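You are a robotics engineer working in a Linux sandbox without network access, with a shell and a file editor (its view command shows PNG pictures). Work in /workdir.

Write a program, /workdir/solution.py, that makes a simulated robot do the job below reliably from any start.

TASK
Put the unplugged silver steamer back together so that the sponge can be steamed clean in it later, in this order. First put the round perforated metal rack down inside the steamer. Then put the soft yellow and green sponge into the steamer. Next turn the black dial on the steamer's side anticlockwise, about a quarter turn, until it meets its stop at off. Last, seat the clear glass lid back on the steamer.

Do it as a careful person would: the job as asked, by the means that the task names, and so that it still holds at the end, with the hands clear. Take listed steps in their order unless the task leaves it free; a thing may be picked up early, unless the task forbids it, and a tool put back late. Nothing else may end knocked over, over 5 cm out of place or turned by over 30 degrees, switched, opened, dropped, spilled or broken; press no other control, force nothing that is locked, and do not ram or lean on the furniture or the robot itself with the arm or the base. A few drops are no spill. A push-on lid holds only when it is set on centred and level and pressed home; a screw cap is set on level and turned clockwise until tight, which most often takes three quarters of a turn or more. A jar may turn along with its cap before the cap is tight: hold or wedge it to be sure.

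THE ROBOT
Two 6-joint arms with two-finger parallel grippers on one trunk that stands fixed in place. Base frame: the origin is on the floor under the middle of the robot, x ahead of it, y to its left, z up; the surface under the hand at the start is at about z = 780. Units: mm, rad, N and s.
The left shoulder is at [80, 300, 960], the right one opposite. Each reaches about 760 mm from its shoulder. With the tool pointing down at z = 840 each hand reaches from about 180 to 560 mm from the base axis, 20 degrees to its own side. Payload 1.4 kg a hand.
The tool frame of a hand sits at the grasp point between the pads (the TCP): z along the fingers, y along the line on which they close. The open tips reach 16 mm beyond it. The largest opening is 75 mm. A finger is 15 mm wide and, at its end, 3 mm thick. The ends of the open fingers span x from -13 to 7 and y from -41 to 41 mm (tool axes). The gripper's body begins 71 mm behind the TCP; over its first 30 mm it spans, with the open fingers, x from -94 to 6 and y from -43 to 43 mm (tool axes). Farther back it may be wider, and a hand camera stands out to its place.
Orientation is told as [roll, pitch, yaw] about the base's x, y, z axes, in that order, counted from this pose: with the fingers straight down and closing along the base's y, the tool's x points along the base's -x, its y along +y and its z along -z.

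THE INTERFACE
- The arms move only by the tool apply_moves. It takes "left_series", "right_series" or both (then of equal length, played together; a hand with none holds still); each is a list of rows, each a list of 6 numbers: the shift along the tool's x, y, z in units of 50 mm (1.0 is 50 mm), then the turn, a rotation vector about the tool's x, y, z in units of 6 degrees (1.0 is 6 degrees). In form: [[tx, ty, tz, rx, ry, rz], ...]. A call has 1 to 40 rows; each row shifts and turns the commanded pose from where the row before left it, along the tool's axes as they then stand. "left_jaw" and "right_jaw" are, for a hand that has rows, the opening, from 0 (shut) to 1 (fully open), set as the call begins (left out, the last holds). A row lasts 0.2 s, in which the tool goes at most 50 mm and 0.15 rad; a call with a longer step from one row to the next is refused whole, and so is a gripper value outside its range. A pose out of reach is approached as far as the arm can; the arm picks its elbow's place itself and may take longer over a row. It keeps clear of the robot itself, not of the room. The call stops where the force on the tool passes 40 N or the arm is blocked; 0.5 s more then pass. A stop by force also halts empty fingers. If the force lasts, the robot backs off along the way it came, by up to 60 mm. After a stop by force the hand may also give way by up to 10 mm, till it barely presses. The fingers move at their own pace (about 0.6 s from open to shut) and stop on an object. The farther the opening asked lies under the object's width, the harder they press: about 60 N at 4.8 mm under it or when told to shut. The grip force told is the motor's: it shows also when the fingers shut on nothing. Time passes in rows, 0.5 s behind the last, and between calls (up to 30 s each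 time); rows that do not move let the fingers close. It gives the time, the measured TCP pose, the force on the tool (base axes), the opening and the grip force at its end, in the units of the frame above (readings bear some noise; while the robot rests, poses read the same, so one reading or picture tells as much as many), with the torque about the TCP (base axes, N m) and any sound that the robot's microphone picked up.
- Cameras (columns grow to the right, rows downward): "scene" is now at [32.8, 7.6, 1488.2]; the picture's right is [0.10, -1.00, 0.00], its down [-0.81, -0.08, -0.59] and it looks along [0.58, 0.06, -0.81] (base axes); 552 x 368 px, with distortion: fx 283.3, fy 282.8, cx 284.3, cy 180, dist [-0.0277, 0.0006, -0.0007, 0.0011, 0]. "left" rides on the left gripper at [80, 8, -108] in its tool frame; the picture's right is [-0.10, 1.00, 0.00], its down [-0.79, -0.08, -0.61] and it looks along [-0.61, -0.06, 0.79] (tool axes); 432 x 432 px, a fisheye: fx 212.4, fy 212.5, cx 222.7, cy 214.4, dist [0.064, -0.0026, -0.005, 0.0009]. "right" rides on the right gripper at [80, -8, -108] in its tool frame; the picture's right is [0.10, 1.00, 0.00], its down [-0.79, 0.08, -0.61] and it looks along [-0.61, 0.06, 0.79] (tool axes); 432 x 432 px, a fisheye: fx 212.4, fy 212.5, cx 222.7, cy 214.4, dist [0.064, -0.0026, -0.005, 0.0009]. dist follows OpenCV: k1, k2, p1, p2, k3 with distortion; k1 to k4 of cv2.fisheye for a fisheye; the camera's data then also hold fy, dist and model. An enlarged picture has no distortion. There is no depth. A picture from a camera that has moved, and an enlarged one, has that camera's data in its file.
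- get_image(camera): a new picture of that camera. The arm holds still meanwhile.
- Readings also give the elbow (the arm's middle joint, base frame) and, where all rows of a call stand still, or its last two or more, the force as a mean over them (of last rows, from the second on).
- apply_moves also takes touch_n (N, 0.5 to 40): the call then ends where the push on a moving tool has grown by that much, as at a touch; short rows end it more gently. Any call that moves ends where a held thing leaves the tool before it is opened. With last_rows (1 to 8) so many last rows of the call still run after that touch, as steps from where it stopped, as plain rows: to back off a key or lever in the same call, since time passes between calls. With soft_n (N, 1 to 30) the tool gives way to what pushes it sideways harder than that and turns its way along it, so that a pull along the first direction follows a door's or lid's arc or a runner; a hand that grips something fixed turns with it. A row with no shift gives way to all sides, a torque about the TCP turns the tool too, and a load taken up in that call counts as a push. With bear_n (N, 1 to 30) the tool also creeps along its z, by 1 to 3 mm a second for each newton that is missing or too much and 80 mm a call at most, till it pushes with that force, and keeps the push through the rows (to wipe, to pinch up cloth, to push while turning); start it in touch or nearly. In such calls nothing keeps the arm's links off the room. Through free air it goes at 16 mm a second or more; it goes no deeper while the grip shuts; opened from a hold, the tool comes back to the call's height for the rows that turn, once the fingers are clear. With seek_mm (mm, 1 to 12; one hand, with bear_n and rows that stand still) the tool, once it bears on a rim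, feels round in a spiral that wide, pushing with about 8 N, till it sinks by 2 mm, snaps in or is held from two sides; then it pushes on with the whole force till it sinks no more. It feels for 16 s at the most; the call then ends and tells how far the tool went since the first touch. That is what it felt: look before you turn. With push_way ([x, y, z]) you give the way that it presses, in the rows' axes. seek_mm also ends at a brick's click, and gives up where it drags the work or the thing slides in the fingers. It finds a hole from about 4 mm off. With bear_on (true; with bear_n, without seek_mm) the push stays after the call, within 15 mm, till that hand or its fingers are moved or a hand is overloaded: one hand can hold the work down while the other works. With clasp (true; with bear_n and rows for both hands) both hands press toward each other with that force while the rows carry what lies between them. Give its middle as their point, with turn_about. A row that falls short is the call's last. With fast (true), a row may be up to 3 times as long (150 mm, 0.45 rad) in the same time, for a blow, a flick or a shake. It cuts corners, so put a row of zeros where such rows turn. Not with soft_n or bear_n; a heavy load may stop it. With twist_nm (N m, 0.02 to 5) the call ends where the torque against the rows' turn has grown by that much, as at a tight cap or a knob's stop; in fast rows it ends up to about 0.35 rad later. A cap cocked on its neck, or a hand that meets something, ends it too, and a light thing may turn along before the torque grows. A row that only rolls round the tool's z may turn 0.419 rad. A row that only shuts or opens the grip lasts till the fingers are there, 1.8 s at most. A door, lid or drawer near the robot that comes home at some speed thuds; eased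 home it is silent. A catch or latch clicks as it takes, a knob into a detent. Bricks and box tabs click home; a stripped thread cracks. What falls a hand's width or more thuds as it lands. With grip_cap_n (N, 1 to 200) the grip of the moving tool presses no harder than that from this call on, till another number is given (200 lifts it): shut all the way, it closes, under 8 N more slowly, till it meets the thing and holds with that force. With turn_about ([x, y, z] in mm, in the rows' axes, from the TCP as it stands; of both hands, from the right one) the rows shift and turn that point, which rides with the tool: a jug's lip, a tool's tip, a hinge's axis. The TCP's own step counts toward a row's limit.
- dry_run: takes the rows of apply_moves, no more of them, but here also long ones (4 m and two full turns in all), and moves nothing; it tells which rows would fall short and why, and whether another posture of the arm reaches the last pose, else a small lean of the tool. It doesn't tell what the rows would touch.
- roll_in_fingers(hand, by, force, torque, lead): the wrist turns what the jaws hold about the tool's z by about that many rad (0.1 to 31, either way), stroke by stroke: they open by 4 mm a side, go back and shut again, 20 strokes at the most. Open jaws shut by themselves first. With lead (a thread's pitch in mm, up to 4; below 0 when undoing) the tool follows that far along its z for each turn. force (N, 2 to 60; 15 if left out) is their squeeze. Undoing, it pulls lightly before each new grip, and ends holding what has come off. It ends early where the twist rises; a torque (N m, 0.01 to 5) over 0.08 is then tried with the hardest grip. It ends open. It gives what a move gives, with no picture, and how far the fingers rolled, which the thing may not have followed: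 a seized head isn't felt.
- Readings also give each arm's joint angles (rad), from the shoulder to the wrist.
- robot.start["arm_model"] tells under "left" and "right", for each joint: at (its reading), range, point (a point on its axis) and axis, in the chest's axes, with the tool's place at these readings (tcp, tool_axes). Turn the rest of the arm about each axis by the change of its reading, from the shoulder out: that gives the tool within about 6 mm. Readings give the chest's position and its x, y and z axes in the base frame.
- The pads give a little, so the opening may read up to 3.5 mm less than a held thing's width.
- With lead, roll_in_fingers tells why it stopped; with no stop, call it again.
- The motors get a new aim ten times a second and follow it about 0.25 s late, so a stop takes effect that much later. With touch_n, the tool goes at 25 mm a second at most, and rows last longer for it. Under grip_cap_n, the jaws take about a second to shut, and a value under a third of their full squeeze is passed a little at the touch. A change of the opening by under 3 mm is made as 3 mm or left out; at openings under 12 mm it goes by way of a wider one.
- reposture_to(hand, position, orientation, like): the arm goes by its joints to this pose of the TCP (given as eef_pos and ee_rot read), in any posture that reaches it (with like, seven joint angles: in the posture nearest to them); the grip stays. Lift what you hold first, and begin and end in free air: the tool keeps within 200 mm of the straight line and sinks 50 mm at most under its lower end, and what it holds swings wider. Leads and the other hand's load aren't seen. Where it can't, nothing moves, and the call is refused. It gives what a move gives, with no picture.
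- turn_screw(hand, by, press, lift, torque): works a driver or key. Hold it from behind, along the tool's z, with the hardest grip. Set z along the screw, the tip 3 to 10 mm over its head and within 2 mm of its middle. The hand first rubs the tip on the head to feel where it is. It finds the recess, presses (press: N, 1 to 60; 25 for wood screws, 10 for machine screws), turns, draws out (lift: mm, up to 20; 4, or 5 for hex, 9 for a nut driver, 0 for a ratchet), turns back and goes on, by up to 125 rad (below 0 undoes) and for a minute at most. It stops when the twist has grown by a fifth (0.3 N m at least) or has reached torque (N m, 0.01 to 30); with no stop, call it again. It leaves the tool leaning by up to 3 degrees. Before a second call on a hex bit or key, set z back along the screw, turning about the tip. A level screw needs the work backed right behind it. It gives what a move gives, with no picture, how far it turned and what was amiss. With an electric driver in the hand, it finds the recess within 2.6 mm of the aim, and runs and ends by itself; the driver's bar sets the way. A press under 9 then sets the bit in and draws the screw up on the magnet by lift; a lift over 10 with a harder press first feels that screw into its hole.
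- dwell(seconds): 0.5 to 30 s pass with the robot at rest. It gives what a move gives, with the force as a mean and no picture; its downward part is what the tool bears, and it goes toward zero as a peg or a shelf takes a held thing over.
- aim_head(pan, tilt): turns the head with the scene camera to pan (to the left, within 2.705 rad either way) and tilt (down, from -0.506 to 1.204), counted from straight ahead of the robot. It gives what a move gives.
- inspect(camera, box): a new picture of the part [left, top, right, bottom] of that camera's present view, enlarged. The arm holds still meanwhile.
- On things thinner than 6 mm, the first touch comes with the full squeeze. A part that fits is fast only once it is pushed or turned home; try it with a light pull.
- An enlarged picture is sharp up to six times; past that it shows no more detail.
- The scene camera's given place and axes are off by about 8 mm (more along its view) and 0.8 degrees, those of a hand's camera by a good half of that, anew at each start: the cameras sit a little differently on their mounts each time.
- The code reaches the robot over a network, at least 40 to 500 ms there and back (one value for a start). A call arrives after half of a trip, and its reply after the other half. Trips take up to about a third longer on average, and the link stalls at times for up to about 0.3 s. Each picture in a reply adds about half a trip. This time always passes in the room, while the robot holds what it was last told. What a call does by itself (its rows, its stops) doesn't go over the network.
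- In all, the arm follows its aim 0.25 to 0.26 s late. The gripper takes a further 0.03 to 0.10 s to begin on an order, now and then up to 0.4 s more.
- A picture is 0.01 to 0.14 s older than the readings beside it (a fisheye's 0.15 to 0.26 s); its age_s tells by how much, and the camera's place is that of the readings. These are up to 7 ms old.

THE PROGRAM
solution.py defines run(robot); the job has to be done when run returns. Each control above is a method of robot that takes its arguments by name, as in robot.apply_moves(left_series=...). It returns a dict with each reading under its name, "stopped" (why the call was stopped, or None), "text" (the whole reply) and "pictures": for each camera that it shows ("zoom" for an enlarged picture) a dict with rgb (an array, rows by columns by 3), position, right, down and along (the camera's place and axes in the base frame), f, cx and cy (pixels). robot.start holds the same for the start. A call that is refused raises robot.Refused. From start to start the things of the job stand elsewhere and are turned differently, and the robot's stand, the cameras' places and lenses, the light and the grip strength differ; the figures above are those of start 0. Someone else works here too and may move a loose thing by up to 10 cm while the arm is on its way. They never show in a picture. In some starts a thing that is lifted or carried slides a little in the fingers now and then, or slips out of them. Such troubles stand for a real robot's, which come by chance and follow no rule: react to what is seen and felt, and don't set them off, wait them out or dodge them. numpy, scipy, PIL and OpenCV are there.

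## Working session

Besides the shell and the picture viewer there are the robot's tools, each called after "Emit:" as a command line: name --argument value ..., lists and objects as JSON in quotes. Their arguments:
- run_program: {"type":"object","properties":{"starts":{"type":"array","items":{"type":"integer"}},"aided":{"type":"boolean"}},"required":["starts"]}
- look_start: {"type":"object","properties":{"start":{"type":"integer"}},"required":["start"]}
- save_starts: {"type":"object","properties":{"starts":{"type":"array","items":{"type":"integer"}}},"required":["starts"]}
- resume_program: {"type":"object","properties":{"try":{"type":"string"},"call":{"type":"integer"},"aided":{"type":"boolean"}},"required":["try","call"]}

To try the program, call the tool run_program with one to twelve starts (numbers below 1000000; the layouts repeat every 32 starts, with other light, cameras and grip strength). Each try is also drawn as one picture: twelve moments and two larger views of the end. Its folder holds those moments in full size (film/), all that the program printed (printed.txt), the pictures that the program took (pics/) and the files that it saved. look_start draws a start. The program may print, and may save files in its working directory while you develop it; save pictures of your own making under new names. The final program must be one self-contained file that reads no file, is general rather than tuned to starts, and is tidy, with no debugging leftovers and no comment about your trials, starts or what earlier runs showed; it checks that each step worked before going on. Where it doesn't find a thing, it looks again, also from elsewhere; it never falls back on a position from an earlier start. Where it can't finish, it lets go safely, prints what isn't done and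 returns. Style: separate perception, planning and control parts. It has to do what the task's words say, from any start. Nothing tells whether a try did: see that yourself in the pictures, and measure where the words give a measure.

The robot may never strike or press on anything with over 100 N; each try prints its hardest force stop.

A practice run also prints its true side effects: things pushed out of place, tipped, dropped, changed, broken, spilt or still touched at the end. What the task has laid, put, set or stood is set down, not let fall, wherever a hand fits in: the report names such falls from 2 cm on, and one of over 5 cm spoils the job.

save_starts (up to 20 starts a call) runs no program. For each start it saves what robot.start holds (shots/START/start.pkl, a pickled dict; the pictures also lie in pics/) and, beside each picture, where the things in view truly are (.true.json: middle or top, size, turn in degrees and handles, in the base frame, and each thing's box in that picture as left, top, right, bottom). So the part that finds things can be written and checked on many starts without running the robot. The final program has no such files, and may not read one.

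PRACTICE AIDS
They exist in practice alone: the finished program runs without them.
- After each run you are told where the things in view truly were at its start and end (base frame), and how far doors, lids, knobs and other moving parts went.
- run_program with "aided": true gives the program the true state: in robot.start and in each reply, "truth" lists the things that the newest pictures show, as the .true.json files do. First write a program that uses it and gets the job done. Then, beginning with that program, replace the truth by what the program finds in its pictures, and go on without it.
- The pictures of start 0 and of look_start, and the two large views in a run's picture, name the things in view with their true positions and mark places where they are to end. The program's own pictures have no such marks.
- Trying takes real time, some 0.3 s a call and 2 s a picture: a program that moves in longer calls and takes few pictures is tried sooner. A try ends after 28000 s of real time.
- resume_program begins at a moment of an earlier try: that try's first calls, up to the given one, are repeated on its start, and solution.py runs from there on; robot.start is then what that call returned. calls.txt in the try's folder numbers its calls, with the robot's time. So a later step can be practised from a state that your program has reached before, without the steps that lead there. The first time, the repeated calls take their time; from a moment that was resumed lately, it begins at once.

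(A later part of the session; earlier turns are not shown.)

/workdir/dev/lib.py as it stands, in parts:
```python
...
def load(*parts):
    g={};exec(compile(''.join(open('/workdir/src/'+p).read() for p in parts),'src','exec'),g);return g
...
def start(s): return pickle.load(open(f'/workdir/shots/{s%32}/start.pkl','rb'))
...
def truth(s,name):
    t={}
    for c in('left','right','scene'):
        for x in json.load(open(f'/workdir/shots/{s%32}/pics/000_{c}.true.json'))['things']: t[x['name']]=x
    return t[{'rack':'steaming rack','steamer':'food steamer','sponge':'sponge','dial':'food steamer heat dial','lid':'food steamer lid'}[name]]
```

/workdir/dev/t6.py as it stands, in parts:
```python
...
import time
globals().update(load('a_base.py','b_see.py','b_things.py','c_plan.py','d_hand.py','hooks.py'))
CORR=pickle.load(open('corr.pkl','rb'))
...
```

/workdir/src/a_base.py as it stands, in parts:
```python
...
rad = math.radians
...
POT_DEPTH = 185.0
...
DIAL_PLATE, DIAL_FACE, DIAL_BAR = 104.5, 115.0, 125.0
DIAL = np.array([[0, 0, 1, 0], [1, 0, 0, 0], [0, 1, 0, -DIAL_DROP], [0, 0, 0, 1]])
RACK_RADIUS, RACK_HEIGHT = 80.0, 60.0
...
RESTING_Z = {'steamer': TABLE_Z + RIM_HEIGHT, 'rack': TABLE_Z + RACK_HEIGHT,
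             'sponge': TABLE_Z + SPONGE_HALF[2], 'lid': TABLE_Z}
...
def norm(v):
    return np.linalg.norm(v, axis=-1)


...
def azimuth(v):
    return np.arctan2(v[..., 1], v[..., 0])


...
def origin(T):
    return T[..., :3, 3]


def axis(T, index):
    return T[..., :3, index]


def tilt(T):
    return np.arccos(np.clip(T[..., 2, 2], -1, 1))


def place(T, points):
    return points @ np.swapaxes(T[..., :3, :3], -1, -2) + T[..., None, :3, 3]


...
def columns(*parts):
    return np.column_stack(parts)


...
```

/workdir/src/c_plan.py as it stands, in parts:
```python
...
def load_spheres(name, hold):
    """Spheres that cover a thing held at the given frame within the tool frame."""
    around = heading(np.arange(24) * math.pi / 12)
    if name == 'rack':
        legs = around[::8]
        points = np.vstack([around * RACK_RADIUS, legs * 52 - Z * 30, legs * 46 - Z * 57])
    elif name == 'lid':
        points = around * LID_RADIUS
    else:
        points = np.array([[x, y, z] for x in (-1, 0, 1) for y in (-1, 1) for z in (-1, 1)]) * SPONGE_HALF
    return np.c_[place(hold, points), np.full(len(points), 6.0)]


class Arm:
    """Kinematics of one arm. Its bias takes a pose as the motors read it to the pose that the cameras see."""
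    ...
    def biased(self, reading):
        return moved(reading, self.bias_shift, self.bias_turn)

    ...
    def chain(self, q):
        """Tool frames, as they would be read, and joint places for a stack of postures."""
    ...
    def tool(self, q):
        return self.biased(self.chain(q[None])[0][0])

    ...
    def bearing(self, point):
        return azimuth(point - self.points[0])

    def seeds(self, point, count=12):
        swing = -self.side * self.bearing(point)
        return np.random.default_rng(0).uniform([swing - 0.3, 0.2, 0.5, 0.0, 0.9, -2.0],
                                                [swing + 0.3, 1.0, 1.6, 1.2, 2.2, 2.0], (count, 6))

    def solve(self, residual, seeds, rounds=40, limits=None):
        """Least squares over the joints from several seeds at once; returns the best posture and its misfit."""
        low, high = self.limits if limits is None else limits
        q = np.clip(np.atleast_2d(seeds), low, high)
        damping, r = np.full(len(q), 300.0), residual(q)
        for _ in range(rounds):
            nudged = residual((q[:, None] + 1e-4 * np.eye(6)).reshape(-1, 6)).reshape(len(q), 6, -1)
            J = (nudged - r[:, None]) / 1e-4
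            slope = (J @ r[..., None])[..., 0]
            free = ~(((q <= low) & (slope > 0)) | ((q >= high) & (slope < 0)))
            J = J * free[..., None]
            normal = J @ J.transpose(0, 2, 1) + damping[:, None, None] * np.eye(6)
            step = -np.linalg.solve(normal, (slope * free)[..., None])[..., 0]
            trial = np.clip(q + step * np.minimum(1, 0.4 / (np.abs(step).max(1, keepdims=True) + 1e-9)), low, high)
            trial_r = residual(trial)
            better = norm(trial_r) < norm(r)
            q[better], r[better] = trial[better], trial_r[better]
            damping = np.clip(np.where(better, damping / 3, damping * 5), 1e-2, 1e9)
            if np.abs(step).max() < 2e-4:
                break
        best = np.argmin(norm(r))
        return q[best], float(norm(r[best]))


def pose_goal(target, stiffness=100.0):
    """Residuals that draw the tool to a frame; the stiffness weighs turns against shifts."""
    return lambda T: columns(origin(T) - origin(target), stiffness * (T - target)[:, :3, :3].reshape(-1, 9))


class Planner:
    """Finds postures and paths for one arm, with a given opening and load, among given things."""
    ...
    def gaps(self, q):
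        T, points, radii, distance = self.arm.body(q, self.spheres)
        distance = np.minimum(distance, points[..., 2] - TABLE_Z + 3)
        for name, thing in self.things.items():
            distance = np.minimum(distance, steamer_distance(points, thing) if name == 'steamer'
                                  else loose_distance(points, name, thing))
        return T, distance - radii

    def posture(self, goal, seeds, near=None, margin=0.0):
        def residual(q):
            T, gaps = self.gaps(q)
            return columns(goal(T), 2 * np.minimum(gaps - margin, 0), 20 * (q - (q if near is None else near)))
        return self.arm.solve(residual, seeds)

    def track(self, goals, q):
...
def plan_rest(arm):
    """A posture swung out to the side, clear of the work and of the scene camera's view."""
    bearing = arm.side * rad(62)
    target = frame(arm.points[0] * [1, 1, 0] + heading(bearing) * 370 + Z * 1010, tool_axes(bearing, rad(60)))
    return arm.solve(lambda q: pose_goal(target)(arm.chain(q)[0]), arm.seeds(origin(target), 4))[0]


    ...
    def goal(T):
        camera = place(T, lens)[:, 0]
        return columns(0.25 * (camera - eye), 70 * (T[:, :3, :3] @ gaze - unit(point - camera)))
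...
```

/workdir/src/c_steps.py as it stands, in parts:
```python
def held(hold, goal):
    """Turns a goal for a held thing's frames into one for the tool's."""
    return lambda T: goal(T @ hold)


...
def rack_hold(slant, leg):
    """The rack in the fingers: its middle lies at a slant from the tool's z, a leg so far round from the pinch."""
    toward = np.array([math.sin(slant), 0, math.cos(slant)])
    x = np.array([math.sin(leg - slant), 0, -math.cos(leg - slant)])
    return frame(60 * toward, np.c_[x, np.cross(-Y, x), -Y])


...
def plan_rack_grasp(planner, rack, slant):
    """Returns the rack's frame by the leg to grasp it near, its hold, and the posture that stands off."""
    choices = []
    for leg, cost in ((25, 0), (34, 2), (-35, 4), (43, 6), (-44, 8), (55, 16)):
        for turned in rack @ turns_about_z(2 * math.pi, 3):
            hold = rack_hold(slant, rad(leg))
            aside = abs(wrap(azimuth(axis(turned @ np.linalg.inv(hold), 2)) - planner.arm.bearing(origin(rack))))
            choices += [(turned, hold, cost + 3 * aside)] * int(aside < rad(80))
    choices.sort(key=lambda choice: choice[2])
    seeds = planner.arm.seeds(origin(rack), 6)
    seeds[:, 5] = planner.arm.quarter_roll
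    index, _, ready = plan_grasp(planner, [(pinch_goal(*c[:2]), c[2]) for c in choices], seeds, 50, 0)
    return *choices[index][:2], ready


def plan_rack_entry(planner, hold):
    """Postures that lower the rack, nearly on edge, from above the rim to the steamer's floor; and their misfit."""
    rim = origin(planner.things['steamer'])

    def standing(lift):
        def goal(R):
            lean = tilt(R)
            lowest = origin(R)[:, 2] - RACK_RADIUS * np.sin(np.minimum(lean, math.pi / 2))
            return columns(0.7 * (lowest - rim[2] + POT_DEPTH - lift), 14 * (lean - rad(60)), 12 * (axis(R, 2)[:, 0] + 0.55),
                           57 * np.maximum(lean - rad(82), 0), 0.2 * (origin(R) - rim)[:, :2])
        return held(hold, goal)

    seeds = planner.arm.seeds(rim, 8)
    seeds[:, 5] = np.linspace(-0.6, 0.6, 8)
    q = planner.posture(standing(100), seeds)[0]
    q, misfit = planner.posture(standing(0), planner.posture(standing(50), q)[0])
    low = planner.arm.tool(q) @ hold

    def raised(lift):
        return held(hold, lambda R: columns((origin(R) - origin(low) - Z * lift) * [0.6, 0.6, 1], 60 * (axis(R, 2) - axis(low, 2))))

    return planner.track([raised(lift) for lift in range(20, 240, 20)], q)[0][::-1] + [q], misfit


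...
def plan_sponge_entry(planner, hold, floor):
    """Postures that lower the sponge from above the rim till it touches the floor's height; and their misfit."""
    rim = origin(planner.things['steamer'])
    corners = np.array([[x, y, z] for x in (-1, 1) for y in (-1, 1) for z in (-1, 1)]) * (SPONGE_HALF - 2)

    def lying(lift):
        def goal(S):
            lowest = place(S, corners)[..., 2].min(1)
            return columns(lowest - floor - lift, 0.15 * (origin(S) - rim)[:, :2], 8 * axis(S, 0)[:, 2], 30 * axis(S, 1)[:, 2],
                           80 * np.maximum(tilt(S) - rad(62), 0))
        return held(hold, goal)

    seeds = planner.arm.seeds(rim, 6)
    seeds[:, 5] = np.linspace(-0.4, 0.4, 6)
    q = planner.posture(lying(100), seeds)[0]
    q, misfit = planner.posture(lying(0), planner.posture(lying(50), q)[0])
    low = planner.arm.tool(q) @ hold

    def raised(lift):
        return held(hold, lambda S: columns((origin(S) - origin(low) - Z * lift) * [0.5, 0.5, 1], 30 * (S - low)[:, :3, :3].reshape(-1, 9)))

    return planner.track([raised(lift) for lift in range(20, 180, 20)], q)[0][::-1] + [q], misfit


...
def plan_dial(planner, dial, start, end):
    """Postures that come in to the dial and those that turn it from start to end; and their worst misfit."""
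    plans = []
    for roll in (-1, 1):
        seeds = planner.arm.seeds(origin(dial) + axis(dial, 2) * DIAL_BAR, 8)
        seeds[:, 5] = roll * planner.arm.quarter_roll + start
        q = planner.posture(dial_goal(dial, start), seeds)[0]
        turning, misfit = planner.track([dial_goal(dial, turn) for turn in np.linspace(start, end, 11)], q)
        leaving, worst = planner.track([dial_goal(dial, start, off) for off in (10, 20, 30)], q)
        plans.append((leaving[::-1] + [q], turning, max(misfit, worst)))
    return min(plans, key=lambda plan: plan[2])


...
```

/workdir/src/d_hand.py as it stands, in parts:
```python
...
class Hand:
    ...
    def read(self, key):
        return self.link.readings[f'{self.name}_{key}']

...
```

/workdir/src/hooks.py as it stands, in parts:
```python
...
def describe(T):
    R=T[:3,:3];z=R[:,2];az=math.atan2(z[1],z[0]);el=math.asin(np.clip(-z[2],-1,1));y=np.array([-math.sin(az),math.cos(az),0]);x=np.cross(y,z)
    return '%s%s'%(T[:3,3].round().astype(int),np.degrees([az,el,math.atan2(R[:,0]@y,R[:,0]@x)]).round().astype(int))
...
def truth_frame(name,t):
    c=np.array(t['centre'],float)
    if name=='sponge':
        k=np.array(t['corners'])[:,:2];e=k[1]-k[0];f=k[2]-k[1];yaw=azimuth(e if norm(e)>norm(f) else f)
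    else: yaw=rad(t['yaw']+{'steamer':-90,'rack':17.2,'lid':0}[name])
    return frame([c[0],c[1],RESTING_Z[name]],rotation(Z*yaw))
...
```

```bash
cd /workdir/src; python - <<'E'
s=open('c_plan.py').read()
a=s.index('    def seeds(');b=s.index('    def solve(')
s=s[:a]+'''    def seeds(self, point, count=12, roll=0.0, spread=2.0):
        """Postures to start a search from: toward a point, with the tool rolled by about so much."""
        swing, last = -self.side * self.bearing(point), -self.side * roll
        return np.random.default_rng(0).uniform([swing - 0.3, 0.2, 0.5, 0.0, 0.9, last - spread],
                                                [swing + 0.3, 1.0, 1.6, 1.2, 2.2, last + spread], (count, 6))

'''+s[b:]
open('c_plan.py','w').write(s)
s=open('c_steps.py').read()
s=s.replace("np.c_[x, np.cross(-Y, x), -Y]","np.c_[x, np.cross(Y, x), Y]")
s=s.replace("""origin(rack), 6)
    seeds[:, 5] = planner.arm.quarter_roll
""","origin(rack), 6, math.pi / 2, 0.3)\n")
s=s.replace("""    seeds = planner.arm.seeds(rim, 8)
    seeds[:, 5] = np.linspace(-0.6, 0.6, 8)
    q = planner.posture(standing(100), seeds)[0]""","    q = planner.posture(standing(100), planner.arm.seeds(rim, 8, 0.0, 0.6))[0]")
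s=s.replace("""    seeds = planner.arm.seeds(rim, 6)
    seeds[:, 5] = np.linspace(-0.4, 0.4, 6)
    q = planner.posture(lying(100), seeds)[0]""","    q = planner.posture(lying(100), planner.arm.seeds(rim, 6, 0.0, 0.4))[0]")
s=s.replace("""    for roll in (-1, 1):
        seeds = planner.arm.seeds(origin(dial) + axis(dial, 2) * DIAL_BAR, 8)
        seeds[:, 5] = roll * planner.arm.quarter_roll + start
""","""    for roll in (-math.pi / 2, math.pi / 2):
        seeds = planner.arm.seeds(origin(dial) + axis(dial, 2) * DIAL_BAR, 8, roll - start, 0.4)
""")
open('c_steps.py','w').write(s)
E
cd ../dev; cat > k3.py <<'E'
from lib import *
import time
globals().update(load('a_base.py','b_see.py','b_things.py','c_plan.py','c_steps.py','d_hand.py','hooks.py'))
what=sys.argv[1]
for s in map(int,sys.argv[2:]) if sys.argv[2:] else range(32):
    t=time.time();R,L=Arm(start(s),'right'),Arm(start(s),'left');th={n:truth_frame(n,truth(s,n)) for n in RESTING_Z};pot=th['steamer'];only={'steamer':pot}
    print(s,'r%d'%norm((origin(pot)-R.points[1])[:2]),end=' ')
    if what=='rack':
        for sl in(35,50,62):
            h=rack_hold(rad(sl),rad(25));p,m=plan_rack_entry(Planner(R,only,3,('rack',h)),h);T=R.tool(p[-1])@h
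            print('| %d: %.0f gap %.0f t%.0f h%.0f'%(sl,m,origin(T)[2]-80*np.sin(tilt(T))-835,np.degrees(tilt(T)),np.degrees(azimuth(-axis(T,2)))),end=' ')
        P=Planner(R,th,40,without='rack');T,h,q=plan_rack_grasp(P,th['rack'],rad(40));Tq=R.tool(q)
        print('| grasp',describe(Tq),'leg %.0f gap %.0f'%(np.degrees(math.atan2(h[0,0],-h[2,0]))+40,P.gaps(q[None])[1].min()),end=' ')
    if what=='dial':
        d=pot@DIAL;print('dial',(origin(d)+axis(d,2)*120).round(),'az %.0f'%np.degrees(azimuth(-axis(d,2))),end=' ')
        for A in(R,L):
            a,b,m=plan_dial(Planner(A,{'steamer':pot,'lid':th['lid']},8),d,0,rad(100));print('| %.0f'%m,*([describe(A.tool(q))[13:] for q in(b[0],b[5],b[-1])] if m<40 else []),end=' ')
    print('%.1fs'%(time.time()-t))
E
export OMP_NUM_THREADS=1; python k3.py rack $(seq 0 2 31) > o1.txt & python k3.py rack $(seq 1 2 31) > o2.txt; wait; cat o1.txt o2.txt
```

```text
0 r614 | 35: 38 gap 41 t84 h60 | 50: 6 gap 2 t82 h-60 | 62: 33 gap 15 t90 h63 | grasp [ 621 -357  845][39  6 90] leg 25 gap 18 1.0s
2 r635 | 35: 55 gap 64 t80 h-60 | 50: 56 gap 68 t81 h-58 | 62: 55 gap 67 t71 h-37 | grasp [ 554 -248  846][-39   7  90] leg 34 gap 1 1.3s
4 r547 | 35: 4 gap 0 t75 h-54 | 50: 4 gap 1 t75 h-55 | 62: 10 gap 10 t79 h-56 | grasp [ 515 -393  845][30  6 90] leg 25 gap 18 0.8s
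6 r502 | 35: 3 gap 0 t71 h-56 | 50: 6 gap 2 t76 h-36 | 62: 14 gap 16 t83 h-66 | grasp [ 436 -358  846][28  7 90] leg 25 gap 21 0.9s
8 r471 | 35: 4 gap 0 t75 h-48 | 50: 5 gap 2 t79 h-57 | 62: 13 gap 13 t77 h-40 | grasp [ 516 -422  845][33  5 90] leg 34 gap 7 1.0s
10 r524 | 35: 3 gap 0 t72 h-57 | 50: 4 gap 1 t75 h-55 | 62: 10 gap 10 t79 h-56 | grasp [ 563 -390  845][34  6 90] leg 25 gap 18 0.9s
12 r589 | 35: 5 gap 0 t78 h-58 | 50: 5 gap 2 t79 h-57 | 62: 53 gap 66 t86 h-57 | grasp [ 603 -372  845][45  5 90] leg 25 gap 18 1.0s
14 r588 | 35: 5 gap 1 t78 h-61 | 50: 5 gap 2 t78 h-61 | 62: 10 gap 11 t80 h-57 | grasp [ 578 -365  845][42  6 90] leg 25 gap 18 0.8s
16 r629 | 35: 7 gap 2 t84 h-61 | 50: 53 gap 65 t84 h-56 | 62: 44 gap 47 t84 h-56 | grasp [ 530 -196  845][-43   5  90] leg 25 gap 0 1.2s
18 r629 | 35: 7 gap 2 t84 h-61 | 50: 53 gap 65 t84 h-56 | 62: 44 gap 47 t84 h-56 | grasp [ 551 -293  846][21  6 90] leg 34 gap -1 1.0s
20 r615 | 35: 55 gap 65 t84 h-55 | 50: 53 gap 65 t84 h-56 | 62: 44 gap 47 t84 h-56 | grasp [ 549 -305  845][14  8 90] leg 34 gap 21 0.8s
22 r551 | 35: 4 gap 0 t76 h-56 | 50: 4 gap 2 t75 h-58 | 62: 10 gap 10 t79 h-53 | grasp [ 504 -270  849][-35   9  89] leg 25 gap -0 1.0s
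24 r558 | 35: 4 gap 0 t74 h-59 | 50: 5 gap 2 t78 h-57 | 62: 10 gap 10 t79 h-53 | grasp [ 580 -423  845][48  5 90] leg 25 gap 17 1.1s
26 r492 | 35: 4 gap 0 t74 h-55 | 50: 4 gap 2 t75 h-48 | 62: 11 gap 11 t82 h-75 | grasp [ 580 -354  845][32  6 90] leg 25 gap 18 0.9s
28 r512 | 35: 3 gap 0 t71 h-55 | 50: 5 gap 2 t75 h-40 | 62: 13 gap 12 t77 h-32 | grasp [ 515 -379  845][33  6 90] leg 25 gap 18 0.9s
30 r646 | 35: 55 gap 64 t80 h-64 | 50: 56 gap 68 t81 h-62 | 62: 44 gap 47 t84 h-56 | grasp [ 610 -340  845][13  6 90] leg -35 gap 15 1.4s
1 r423 | 35: 3 gap 0 t71 h-55 | 50: 4 gap 2 t75 h-46 | 62: 10 gap 10 t79 h-56 | grasp [ 385 -365  856][ 4 18 90] leg 34 gap 11 1.3s
3 r518 | 35: 3 gap 0 t71 h-54 | 50: 5 gap 2 t75 h-40 | 62: 11 gap 10 t79 h-42 | grasp [ 491 -378  845][52  5 90] leg 25 gap 17 1.5s
5 r539 | 35: 3 gap 0 t72 h-57 | 50: 4 gap 1 t75 h-50 | 62: 10 gap 10 t79 h-50 | grasp [ 566 -306  845][32  6 90] leg 25 gap 14 0.9s
7 r424 | 35: 3 gap 0 t71 h-56 | 50: 4 gap 1 t78 h-56 | 62: 10 gap 10 t79 h-56 | grasp [ 525 -432  845][51  6 90] leg 25 gap 19 1.8s
9 r562 | 35: 4 gap 0 t74 h-58 | 50: 5 gap 2 t77 h-51 | 62: 10 gap 10 t79 h-56 | grasp [ 493 -285  851][ 8 14 90] leg 25 gap 30 1.4s
11 r571 | 35: 4 gap 0 t76 h-58 | 50: 4 gap 2 t77 h-58 | 62: 10 gap 10 t81 h-56 | grasp [ 578 -316  845][ 2  7 90] leg 34 gap 11 1.0s
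13 r457 | 35: 4 gap 0 t73 h-53 | 50: 4 gap 2 t75 h-45 | 62: 10 gap 11 t79 h-42 | grasp [ 528 -435  845][26  6 90] leg 25 gap 16 0.8s
15 r610 | 35: 55 gap 64 t80 h-56 | 50: 56 gap 68 t81 h-56 | 62: 57 gap 72 t85 h-57 | grasp [ 563 -342  845][29  6 90] leg 25 gap 18 1.0s
17 r611 | 35: 53 gap 64 t84 h-56 | 50: 53 gap 65 t84 h-56 | 62: 44 gap 47 t84 h-56 | grasp [ 573 -353  860][ 5 19 90] leg -35 gap 16 1.6s
19 r558 | 35: 4 gap 0 t75 h-60 | 50: 4 gap 2 t76 h-63 | 62: 10 gap 10 t81 h-56 | grasp [ 558 -389  853][ 8 13 90] leg -35 gap 1 1.6s
21 r603 | 35: 55 gap 64 t80 h-64 | 50: 56 gap 68 t81 h-62 | 62: 57 gap 72 t85 h-57 | grasp [ 557 -372  845][36  6 90] leg -35 gap 18 1.2s
23 r636 | 35: 55 gap 65 t84 h-54 | 50: 53 gap 65 t84 h-56 | 62: 55 gap 67 t71 h-16 | grasp [ 586 -325  845][51  5 90] leg -35 gap 18 1.3s
25 r531 | 35: 4 gap 0 t76 h-56 | 50: 4 gap 1 t75 h-55 | 62: 14 gap 12 t77 h-37 | grasp [ 435 -325  855][ 2 19 90] leg 25 gap 23 1.2s
27 r588 | 35: 5 gap 0 t77 h-61 | 50: 5 gap 2 t78 h-55 | 62: 10 gap 10 t83 h-56 | grasp [ 500 -287  846][24  9 90] leg -35 gap 16 1.3s
29 r698 | 35: 55 gap 64 t80 h-64 | 50: 22 gap 27 t88 h-57 | 62: 50 gap 52 t72 h-72 | grasp [ 659 -240  845][52  6 90] leg -35 gap 10 1.2s
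31 r598 | 35: 5 gap 0 t79 h-56 | 50: 5 gap 2 t79 h-55 | 62: 57 gap 72 t85 h-56 | grasp [ 596 -332  845][57  5 90] leg -35 gap 17 1.1s
```

```bash
cd /workdir/src; python - <<'E'
s=open('c_plan.py').read()
s=s.replace('''    def solve(self, residual, seeds, rounds=40, limits=None):
        """Least squares over the joints from several seeds at once; returns the best posture and its misfit."""
        low, high = self.limits if limits is None else limits
''','''    def solve(self, residual, seeds, rounds=40):
        """Least squares over the joints from several seeds at once; returns the postures and misfits, best first."""
        low, high = self.limits
''')
s=s.replace('''        best = np.argmin(norm(r))
        return q[best], float(norm(r[best]))
''','''        order = np.argsort(norm(r))
        return q[order], norm(r)[order]
''')
s=s.replace('''        def residual(q):
            T, gaps = self.gaps(q)
            return columns(goal(T), 2 * np.minimum(gaps - margin, 0), 20 * (q - (q if near is None else near)))
        return self.arm.solve(residual, seeds)
''','''        """The posture that best meets a goal and keeps clear; and its misfit."""
        def residual(q):
            T, gaps = self.gaps(q)
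            return columns(goal(T), 2 * np.minimum(gaps - margin, 0), 20 * (q - (q if near is None else near)))

        if np.ndim(seeds) == 2:
            seeds = np.vstack([seeds, self.arm.solve(lambda q: goal(self.arm.biased(self.arm.chain(q)[0])), seeds, 8)[0]])
        postures, misfits = self.arm.solve(residual, seeds)
        return postures[0], float(misfits[0])
''')
s=s.replace("    return arm.solve(lambda q: pose_goal(target)(arm.chain(q)[0]), arm.seeds(origin(target), 4))[0]","    return Planner(arm, {}, 75).posture(pose_goal(target), arm.seeds(origin(target), 4))[0]")
s=s.replace("np.full(len(points), 6.0)","np.full(len(points), 4.5)")
open('c_plan.py','w').write(s)
s=open('c_steps.py').read()
a=s.index('    def standing(lift):');b=s.index('    low = planner.arm.tool(q) @ hold')
s=s[:a]+'''    def standing(R):
        lean = tilt(R)
        lowest = origin(R)[:, 2] - RACK_RADIUS * np.sin(np.minimum(lean, math.pi / 2))
        return columns(0.7 * (lowest - rim[2] + POT_DEPTH), 0.2 * (origin(R) - rim)[:, :2], 14 * (lean - rad(60)),
                       57 * np.maximum(lean - rad(82), 0), 12 * (axis(R, 2)[:, 0] + 0.55))

    q, misfit = planner.posture(held(hold, standing), planner.arm.seeds(rim, 12, 0.0, 0.5))
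'''+s[b:]
a=s.index('    def lying(lift):');b=s.index('    low = planner.arm.tool(q) @ hold',a)
s=s[:a]+'''    def lying(S):
        return columns(place(S, corners)[..., 2].min(1) - floor, 0.15 * (origin(S) - rim)[:, :2],
                       8 * axis(S, 0)[:, 2], 30 * axis(S, 1)[:, 2], 80 * np.maximum(tilt(S) - rad(62), 0))

    q, misfit = planner.posture(held(hold, lying), planner.arm.seeds(rim, 8, 0.0, 0.4))
'''+s[b:]
open('c_steps.py','w').write(s)
E
cd ../dev; python - <<'E'
s=open('k3.py').read()
s=s.replace("for sl in(35,50,62)","for sl in(25,35,45,55)").replace("        P=Planner(R,th,40,without='rack')","        if 0:P=Planner(R,th,40,without='rack')").replace("        print('| grasp'","        if 0:print('| grasp'")
open('k3.py','w').write(s)
E
export OMP_NUM_THREADS=1; python k3.py rack 0 2 16 20 30 4 > o1.txt & python k3.py rack 15 17 21 23 29 1 > o2.txt; wait; cat o1.txt o2.txt;  python k3.py dial $(seq 0 2 31) > o1.txt & python k3.py dial $(seq 1 2 31) > o2.txt; wait; cat o1.txt o2.txt
```

```text
0 r614 | 25: 7 gap -0 t82 h-60 | 35: 6 gap 1 t82 h-61 | 45: 6 gap 2 t82 h-61 | 55: 6 gap 4 t82 h-58 1.9s
2 r635 | 25: 30 gap 14 t86 h-123 | 35: 33 gap 12 t87 h-93 | 45: 7 gap 5 t83 h-68 | 55: 7 gap 5 t84 h-64 2.0s
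16 r629 | 25: 26 gap 8 t87 h-89 | 35: 28 gap 15 t88 h-99 | 45: 6 gap 3 t83 h-62 | 55: 7 gap 4 t83 h-61 2.1s
20 r615 | 25: 30 gap 2 t78 h6 | 35: 6 gap 1 t81 h-61 | 45: 6 gap 2 t81 h-61 | 55: 6 gap 4 t82 h-58 1.9s
30 r646 | 25: 29 gap 2 t83 h48 | 35: 31 gap 1 t76 h-2 | 45: 30 gap -3 t80 h-90 | 55: 9 gap 5 t85 h-63 2.0s
4 r547 | 25: 4 gap -0 t72 h-62 | 35: 3 gap 0 t73 h-60 | 45: 3 gap 1 t73 h-57 | 55: 5 gap 3 t76 h-56 1.8s
15 r610 | 25: 26 gap -1 t86 h-100 | 35: 5 gap 1 t80 h-60 | 45: 5 gap 1 t81 h-61 | 55: 6 gap 4 t81 h-60 2.0s
17 r611 | 25: 31 gap 1 t76 h1 | 35: 6 gap 1 t80 h-67 | 45: 5 gap 1 t81 h-61 | 55: 6 gap 4 t82 h-58 1.8s
21 r603 | 25: 30 gap 1 t88 h2 | 35: 5 gap 1 t80 h-63 | 45: 5 gap 1 t80 h-61 | 55: 6 gap 4 t80 h-62 1.6s
23 r636 | 25: 27 gap 0 t77 h-79 | 35: 34 gap 9 t87 h-92 | 45: 7 gap 5 t84 h-63 | 55: 7 gap 5 t83 h-62 1.5s
29 r698 | 25: 26 gap 1 t79 h-63 | 35: 27 gap 0 t77 h-71 | 45: 28 gap -8 t83 h-104 | 55: 29 gap -6 t85 h-96 1.7s
1 r423 | 25: 3 gap 0 t71 h-53 | 35: 3 gap 0 t70 h-55 | 45: 3 gap 1 t73 h-55 | 55: 5 gap 3 t76 h-56 1.6s
0 r614 dial [ 590. -102.  832.] az 82 | 22 32][55  0 90] 58][74  8 41] 62][ 80  13 -10] | 51 1.8s
2 r635 dial [528. -23. 832.] az 4 | 17 [-12   3  89] [16 17 43] [  1  23 -11] | 16 [11  0 90] [ 9  9 42] [  1  20 -10] 1.1s
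4 r547 dial [433. -50. 832.] az 0 | 19 [-22   3  89] [10 17 43] [ -2  22 -11] | 17 [ 7  0 90] [ 2  9 42] [ -3  19 -10] 1.0s
6 r502 dial [373.   6. 832.] az -9 | 19 [-13   0 -90] [   6   25 -135] [-15  24 170] | 17 [ 9  1 90] [-4 11 42] [-12  19 -10] 1.3s
8 r471 dial [348. -55. 832.] az -1 | 24 [ 3 19 91] [ 7 12 41] [ -1  13 -10] | 35 [10  4 91] [ 7  6 41] [ -2  14 -10] 1.1s
10 r524 dial [ 487. -137.  832.] az 71 | 21 32][78  0 90] 57][68  9 41] 62][ 70  13 -10] | 45 1.2s
12 r589 dial [ 545. -121.  832.] az 66 | 18 32][73  0 90] 48][68 13 42] 53][ 63  22 -10] | 40 1.2s
14 r588 dial [473.  13. 832.] az -10 | 16 [-18   1  90] [ 3 17 43] [-11  22 -10] | 16 [ 2  2 90] [-4 12 42] [-13  23 -11] 1.0s
16 r629 dial [483.  50. 832.] az 0 | 16 [-9  1 90] [13 17 43] [ -2  22 -10] | 16 [10  1 90] [ 6  9 41] [ -3  19 -10] 1.2s
18 r629 dial [483.  50. 832.] az 0 | 16 [-9  1 90] [13 17 43] [ -2  22 -10] | 16 [10  1 90] [ 6  9 41] [ -3  19 -10] 1.1s
20 r615 dial [471.  46. 832.] az -1 | 16 [-10   2  90] [12 17 43] [ -3  22 -10] | 16 [10  2 90] [ 4  9 41] [ -4  19 -10] 1.0s
22 r551 dial [ 518. -125.  832.] az 75 | 21 32][68  0 90] 58][71  9 41] 62][ 74  13 -10] | 45 1.1s
24 r558 dial [447. -57. 832.] az 3 | 20 [-27   1  89] [12 17 42] [  0  23 -11] | 19 [-4  0 90] [ 4  9 42] [  0  19 -10] 1.9s
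26 r492 dial [ 428. -126.  832.] az 61 | 17 32][75  2 90] 48][65 13 42] 53][ 58  20 -10] | 47 2.0s
28 r512 dial [381. -42. 832.] az 7 | 23 [ -9   3 -91] [  19   26 -134] [-18  31 170] | 20 [ 1  1 90] [ 3  4 42] [  4  14 -10] 1.8s
30 r646 dial [533.  -0. 832.] az 0 | 16 [-10   2  90] [12 17 43] [ -3  23 -10] | 17 [-7  0 90] [ 4  9 42] [ -3  19 -10] 1.7s
1 r423 dial [ 398. -159.  832.] az 82 | 23 32][74  2 90] 60][70  8 41] 62][ 76  13 -10] | 56 1.9s
3 r518 dial [383.  -0. 832.] az 0 | 18 [ -8   1 -90] [  20   25 -135] [-15  30 169] | 18 [ 8  1 90] [ 1  9 42] [ -3  19 -10] 1.8s
5 r539 dial [460. -65. 832.] az 76 | 19 [83  0 90] [77 13 42] [ 73  21 -10] | 38 [26  7 85] [29  8 31] [ 36  34 -14] 2.0s
7 r424 dial [ 403. -192.  832.] az 82 | 25 32][68  2 90] 61][66  7 41] 62][ 72  13 -10] | 54 1.9s
9 r562 dial [503. -79. 832.] az 77 | 20 32][84  0 90] 49][76 13 42] [ 74  21 -10] | 52 1.9s
11 r571 dial [461. -32. 832.] az 3 | 19 [-19   3  89] [13 17 43] [  0  23 -11] | 17 [10  0 90] [ 6  9 42] [  0  19 -10] 1.3s
13 r457 dial [371.  48. 832.] az -52 | 22 [-11   4 -87] [ -13   32 -130] [-41  45 170] | 33 [-83  11  85] [-55  18  41] [-52  16 -10] 2.0s
15 r610 dial [473.   3. 832.] az 18 | 19 [-10   4  88] [27 13 42] [ 16  19 -10] | 20 [11  0 90] [15  5 42] [ 15  14 -10] 2.1s
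17 r611 dial [487.  11. 832.] az 0 | 17 [-13   2  90] [12 17 43] [ -2  22 -10] | 16 [ 7  0 90] [ 5  9 42] [ -3  19 -10] 1.8s
19 r558 dial [ 473. -100.  832.] az 15 | 23 [-27   3  88] 39][21 16 42] 37][ 12  23 -10] | 19 [-11   0  90] 58][ 9  4 42] [ 12  14 -10] 2.3s
21 r603 dial [483.  -0. 832.] az 0 | 17 [-15   3  89] [12 17 43] [ -3  22 -10] | 16 [ 7  0 90] [ 5  9 42] [ -3  19 -10] 1.6s
23 r636 dial [506.  28. 832.] az -1 | 16 [-10   1  90] [11 17 43] [ -3  22 -10] | 16 [ 6  0 90] [ 5  9 41] [ -4  19 -10] 1.1s
25 r531 dial [383.  -0. 832.] az 0 | 18 [ -8   1 -90] [  20   25 -135] [-16  30 169] | 18 [ 8  1 90] [ 1  9 42] [ -3  19 -10] 1.8s
27 r588 dial [433.  50. 832.] az 0 | 16 [-11   2  90] [13 17 43] [ -2  22 -10] | 16 [12  2 90] [ 5  9 42] [ -3  19 -10] 1.1s
29 r698 dial [533. 100. 832.] az 0 | 15 [26  1 90] [15 15 42] [ -1  17 -10] | 16 [11  2 90] [ 7 12 42] [ -3  23 -11] 1.1s
31 r598 dial [445.  49. 832.] az 1 | 16 [-10   2  90] [13 17 43] [ -1  22 -10] | 16 [12  2 90] [ 6  9 42] [ -2  19 -10] 0.9s
```

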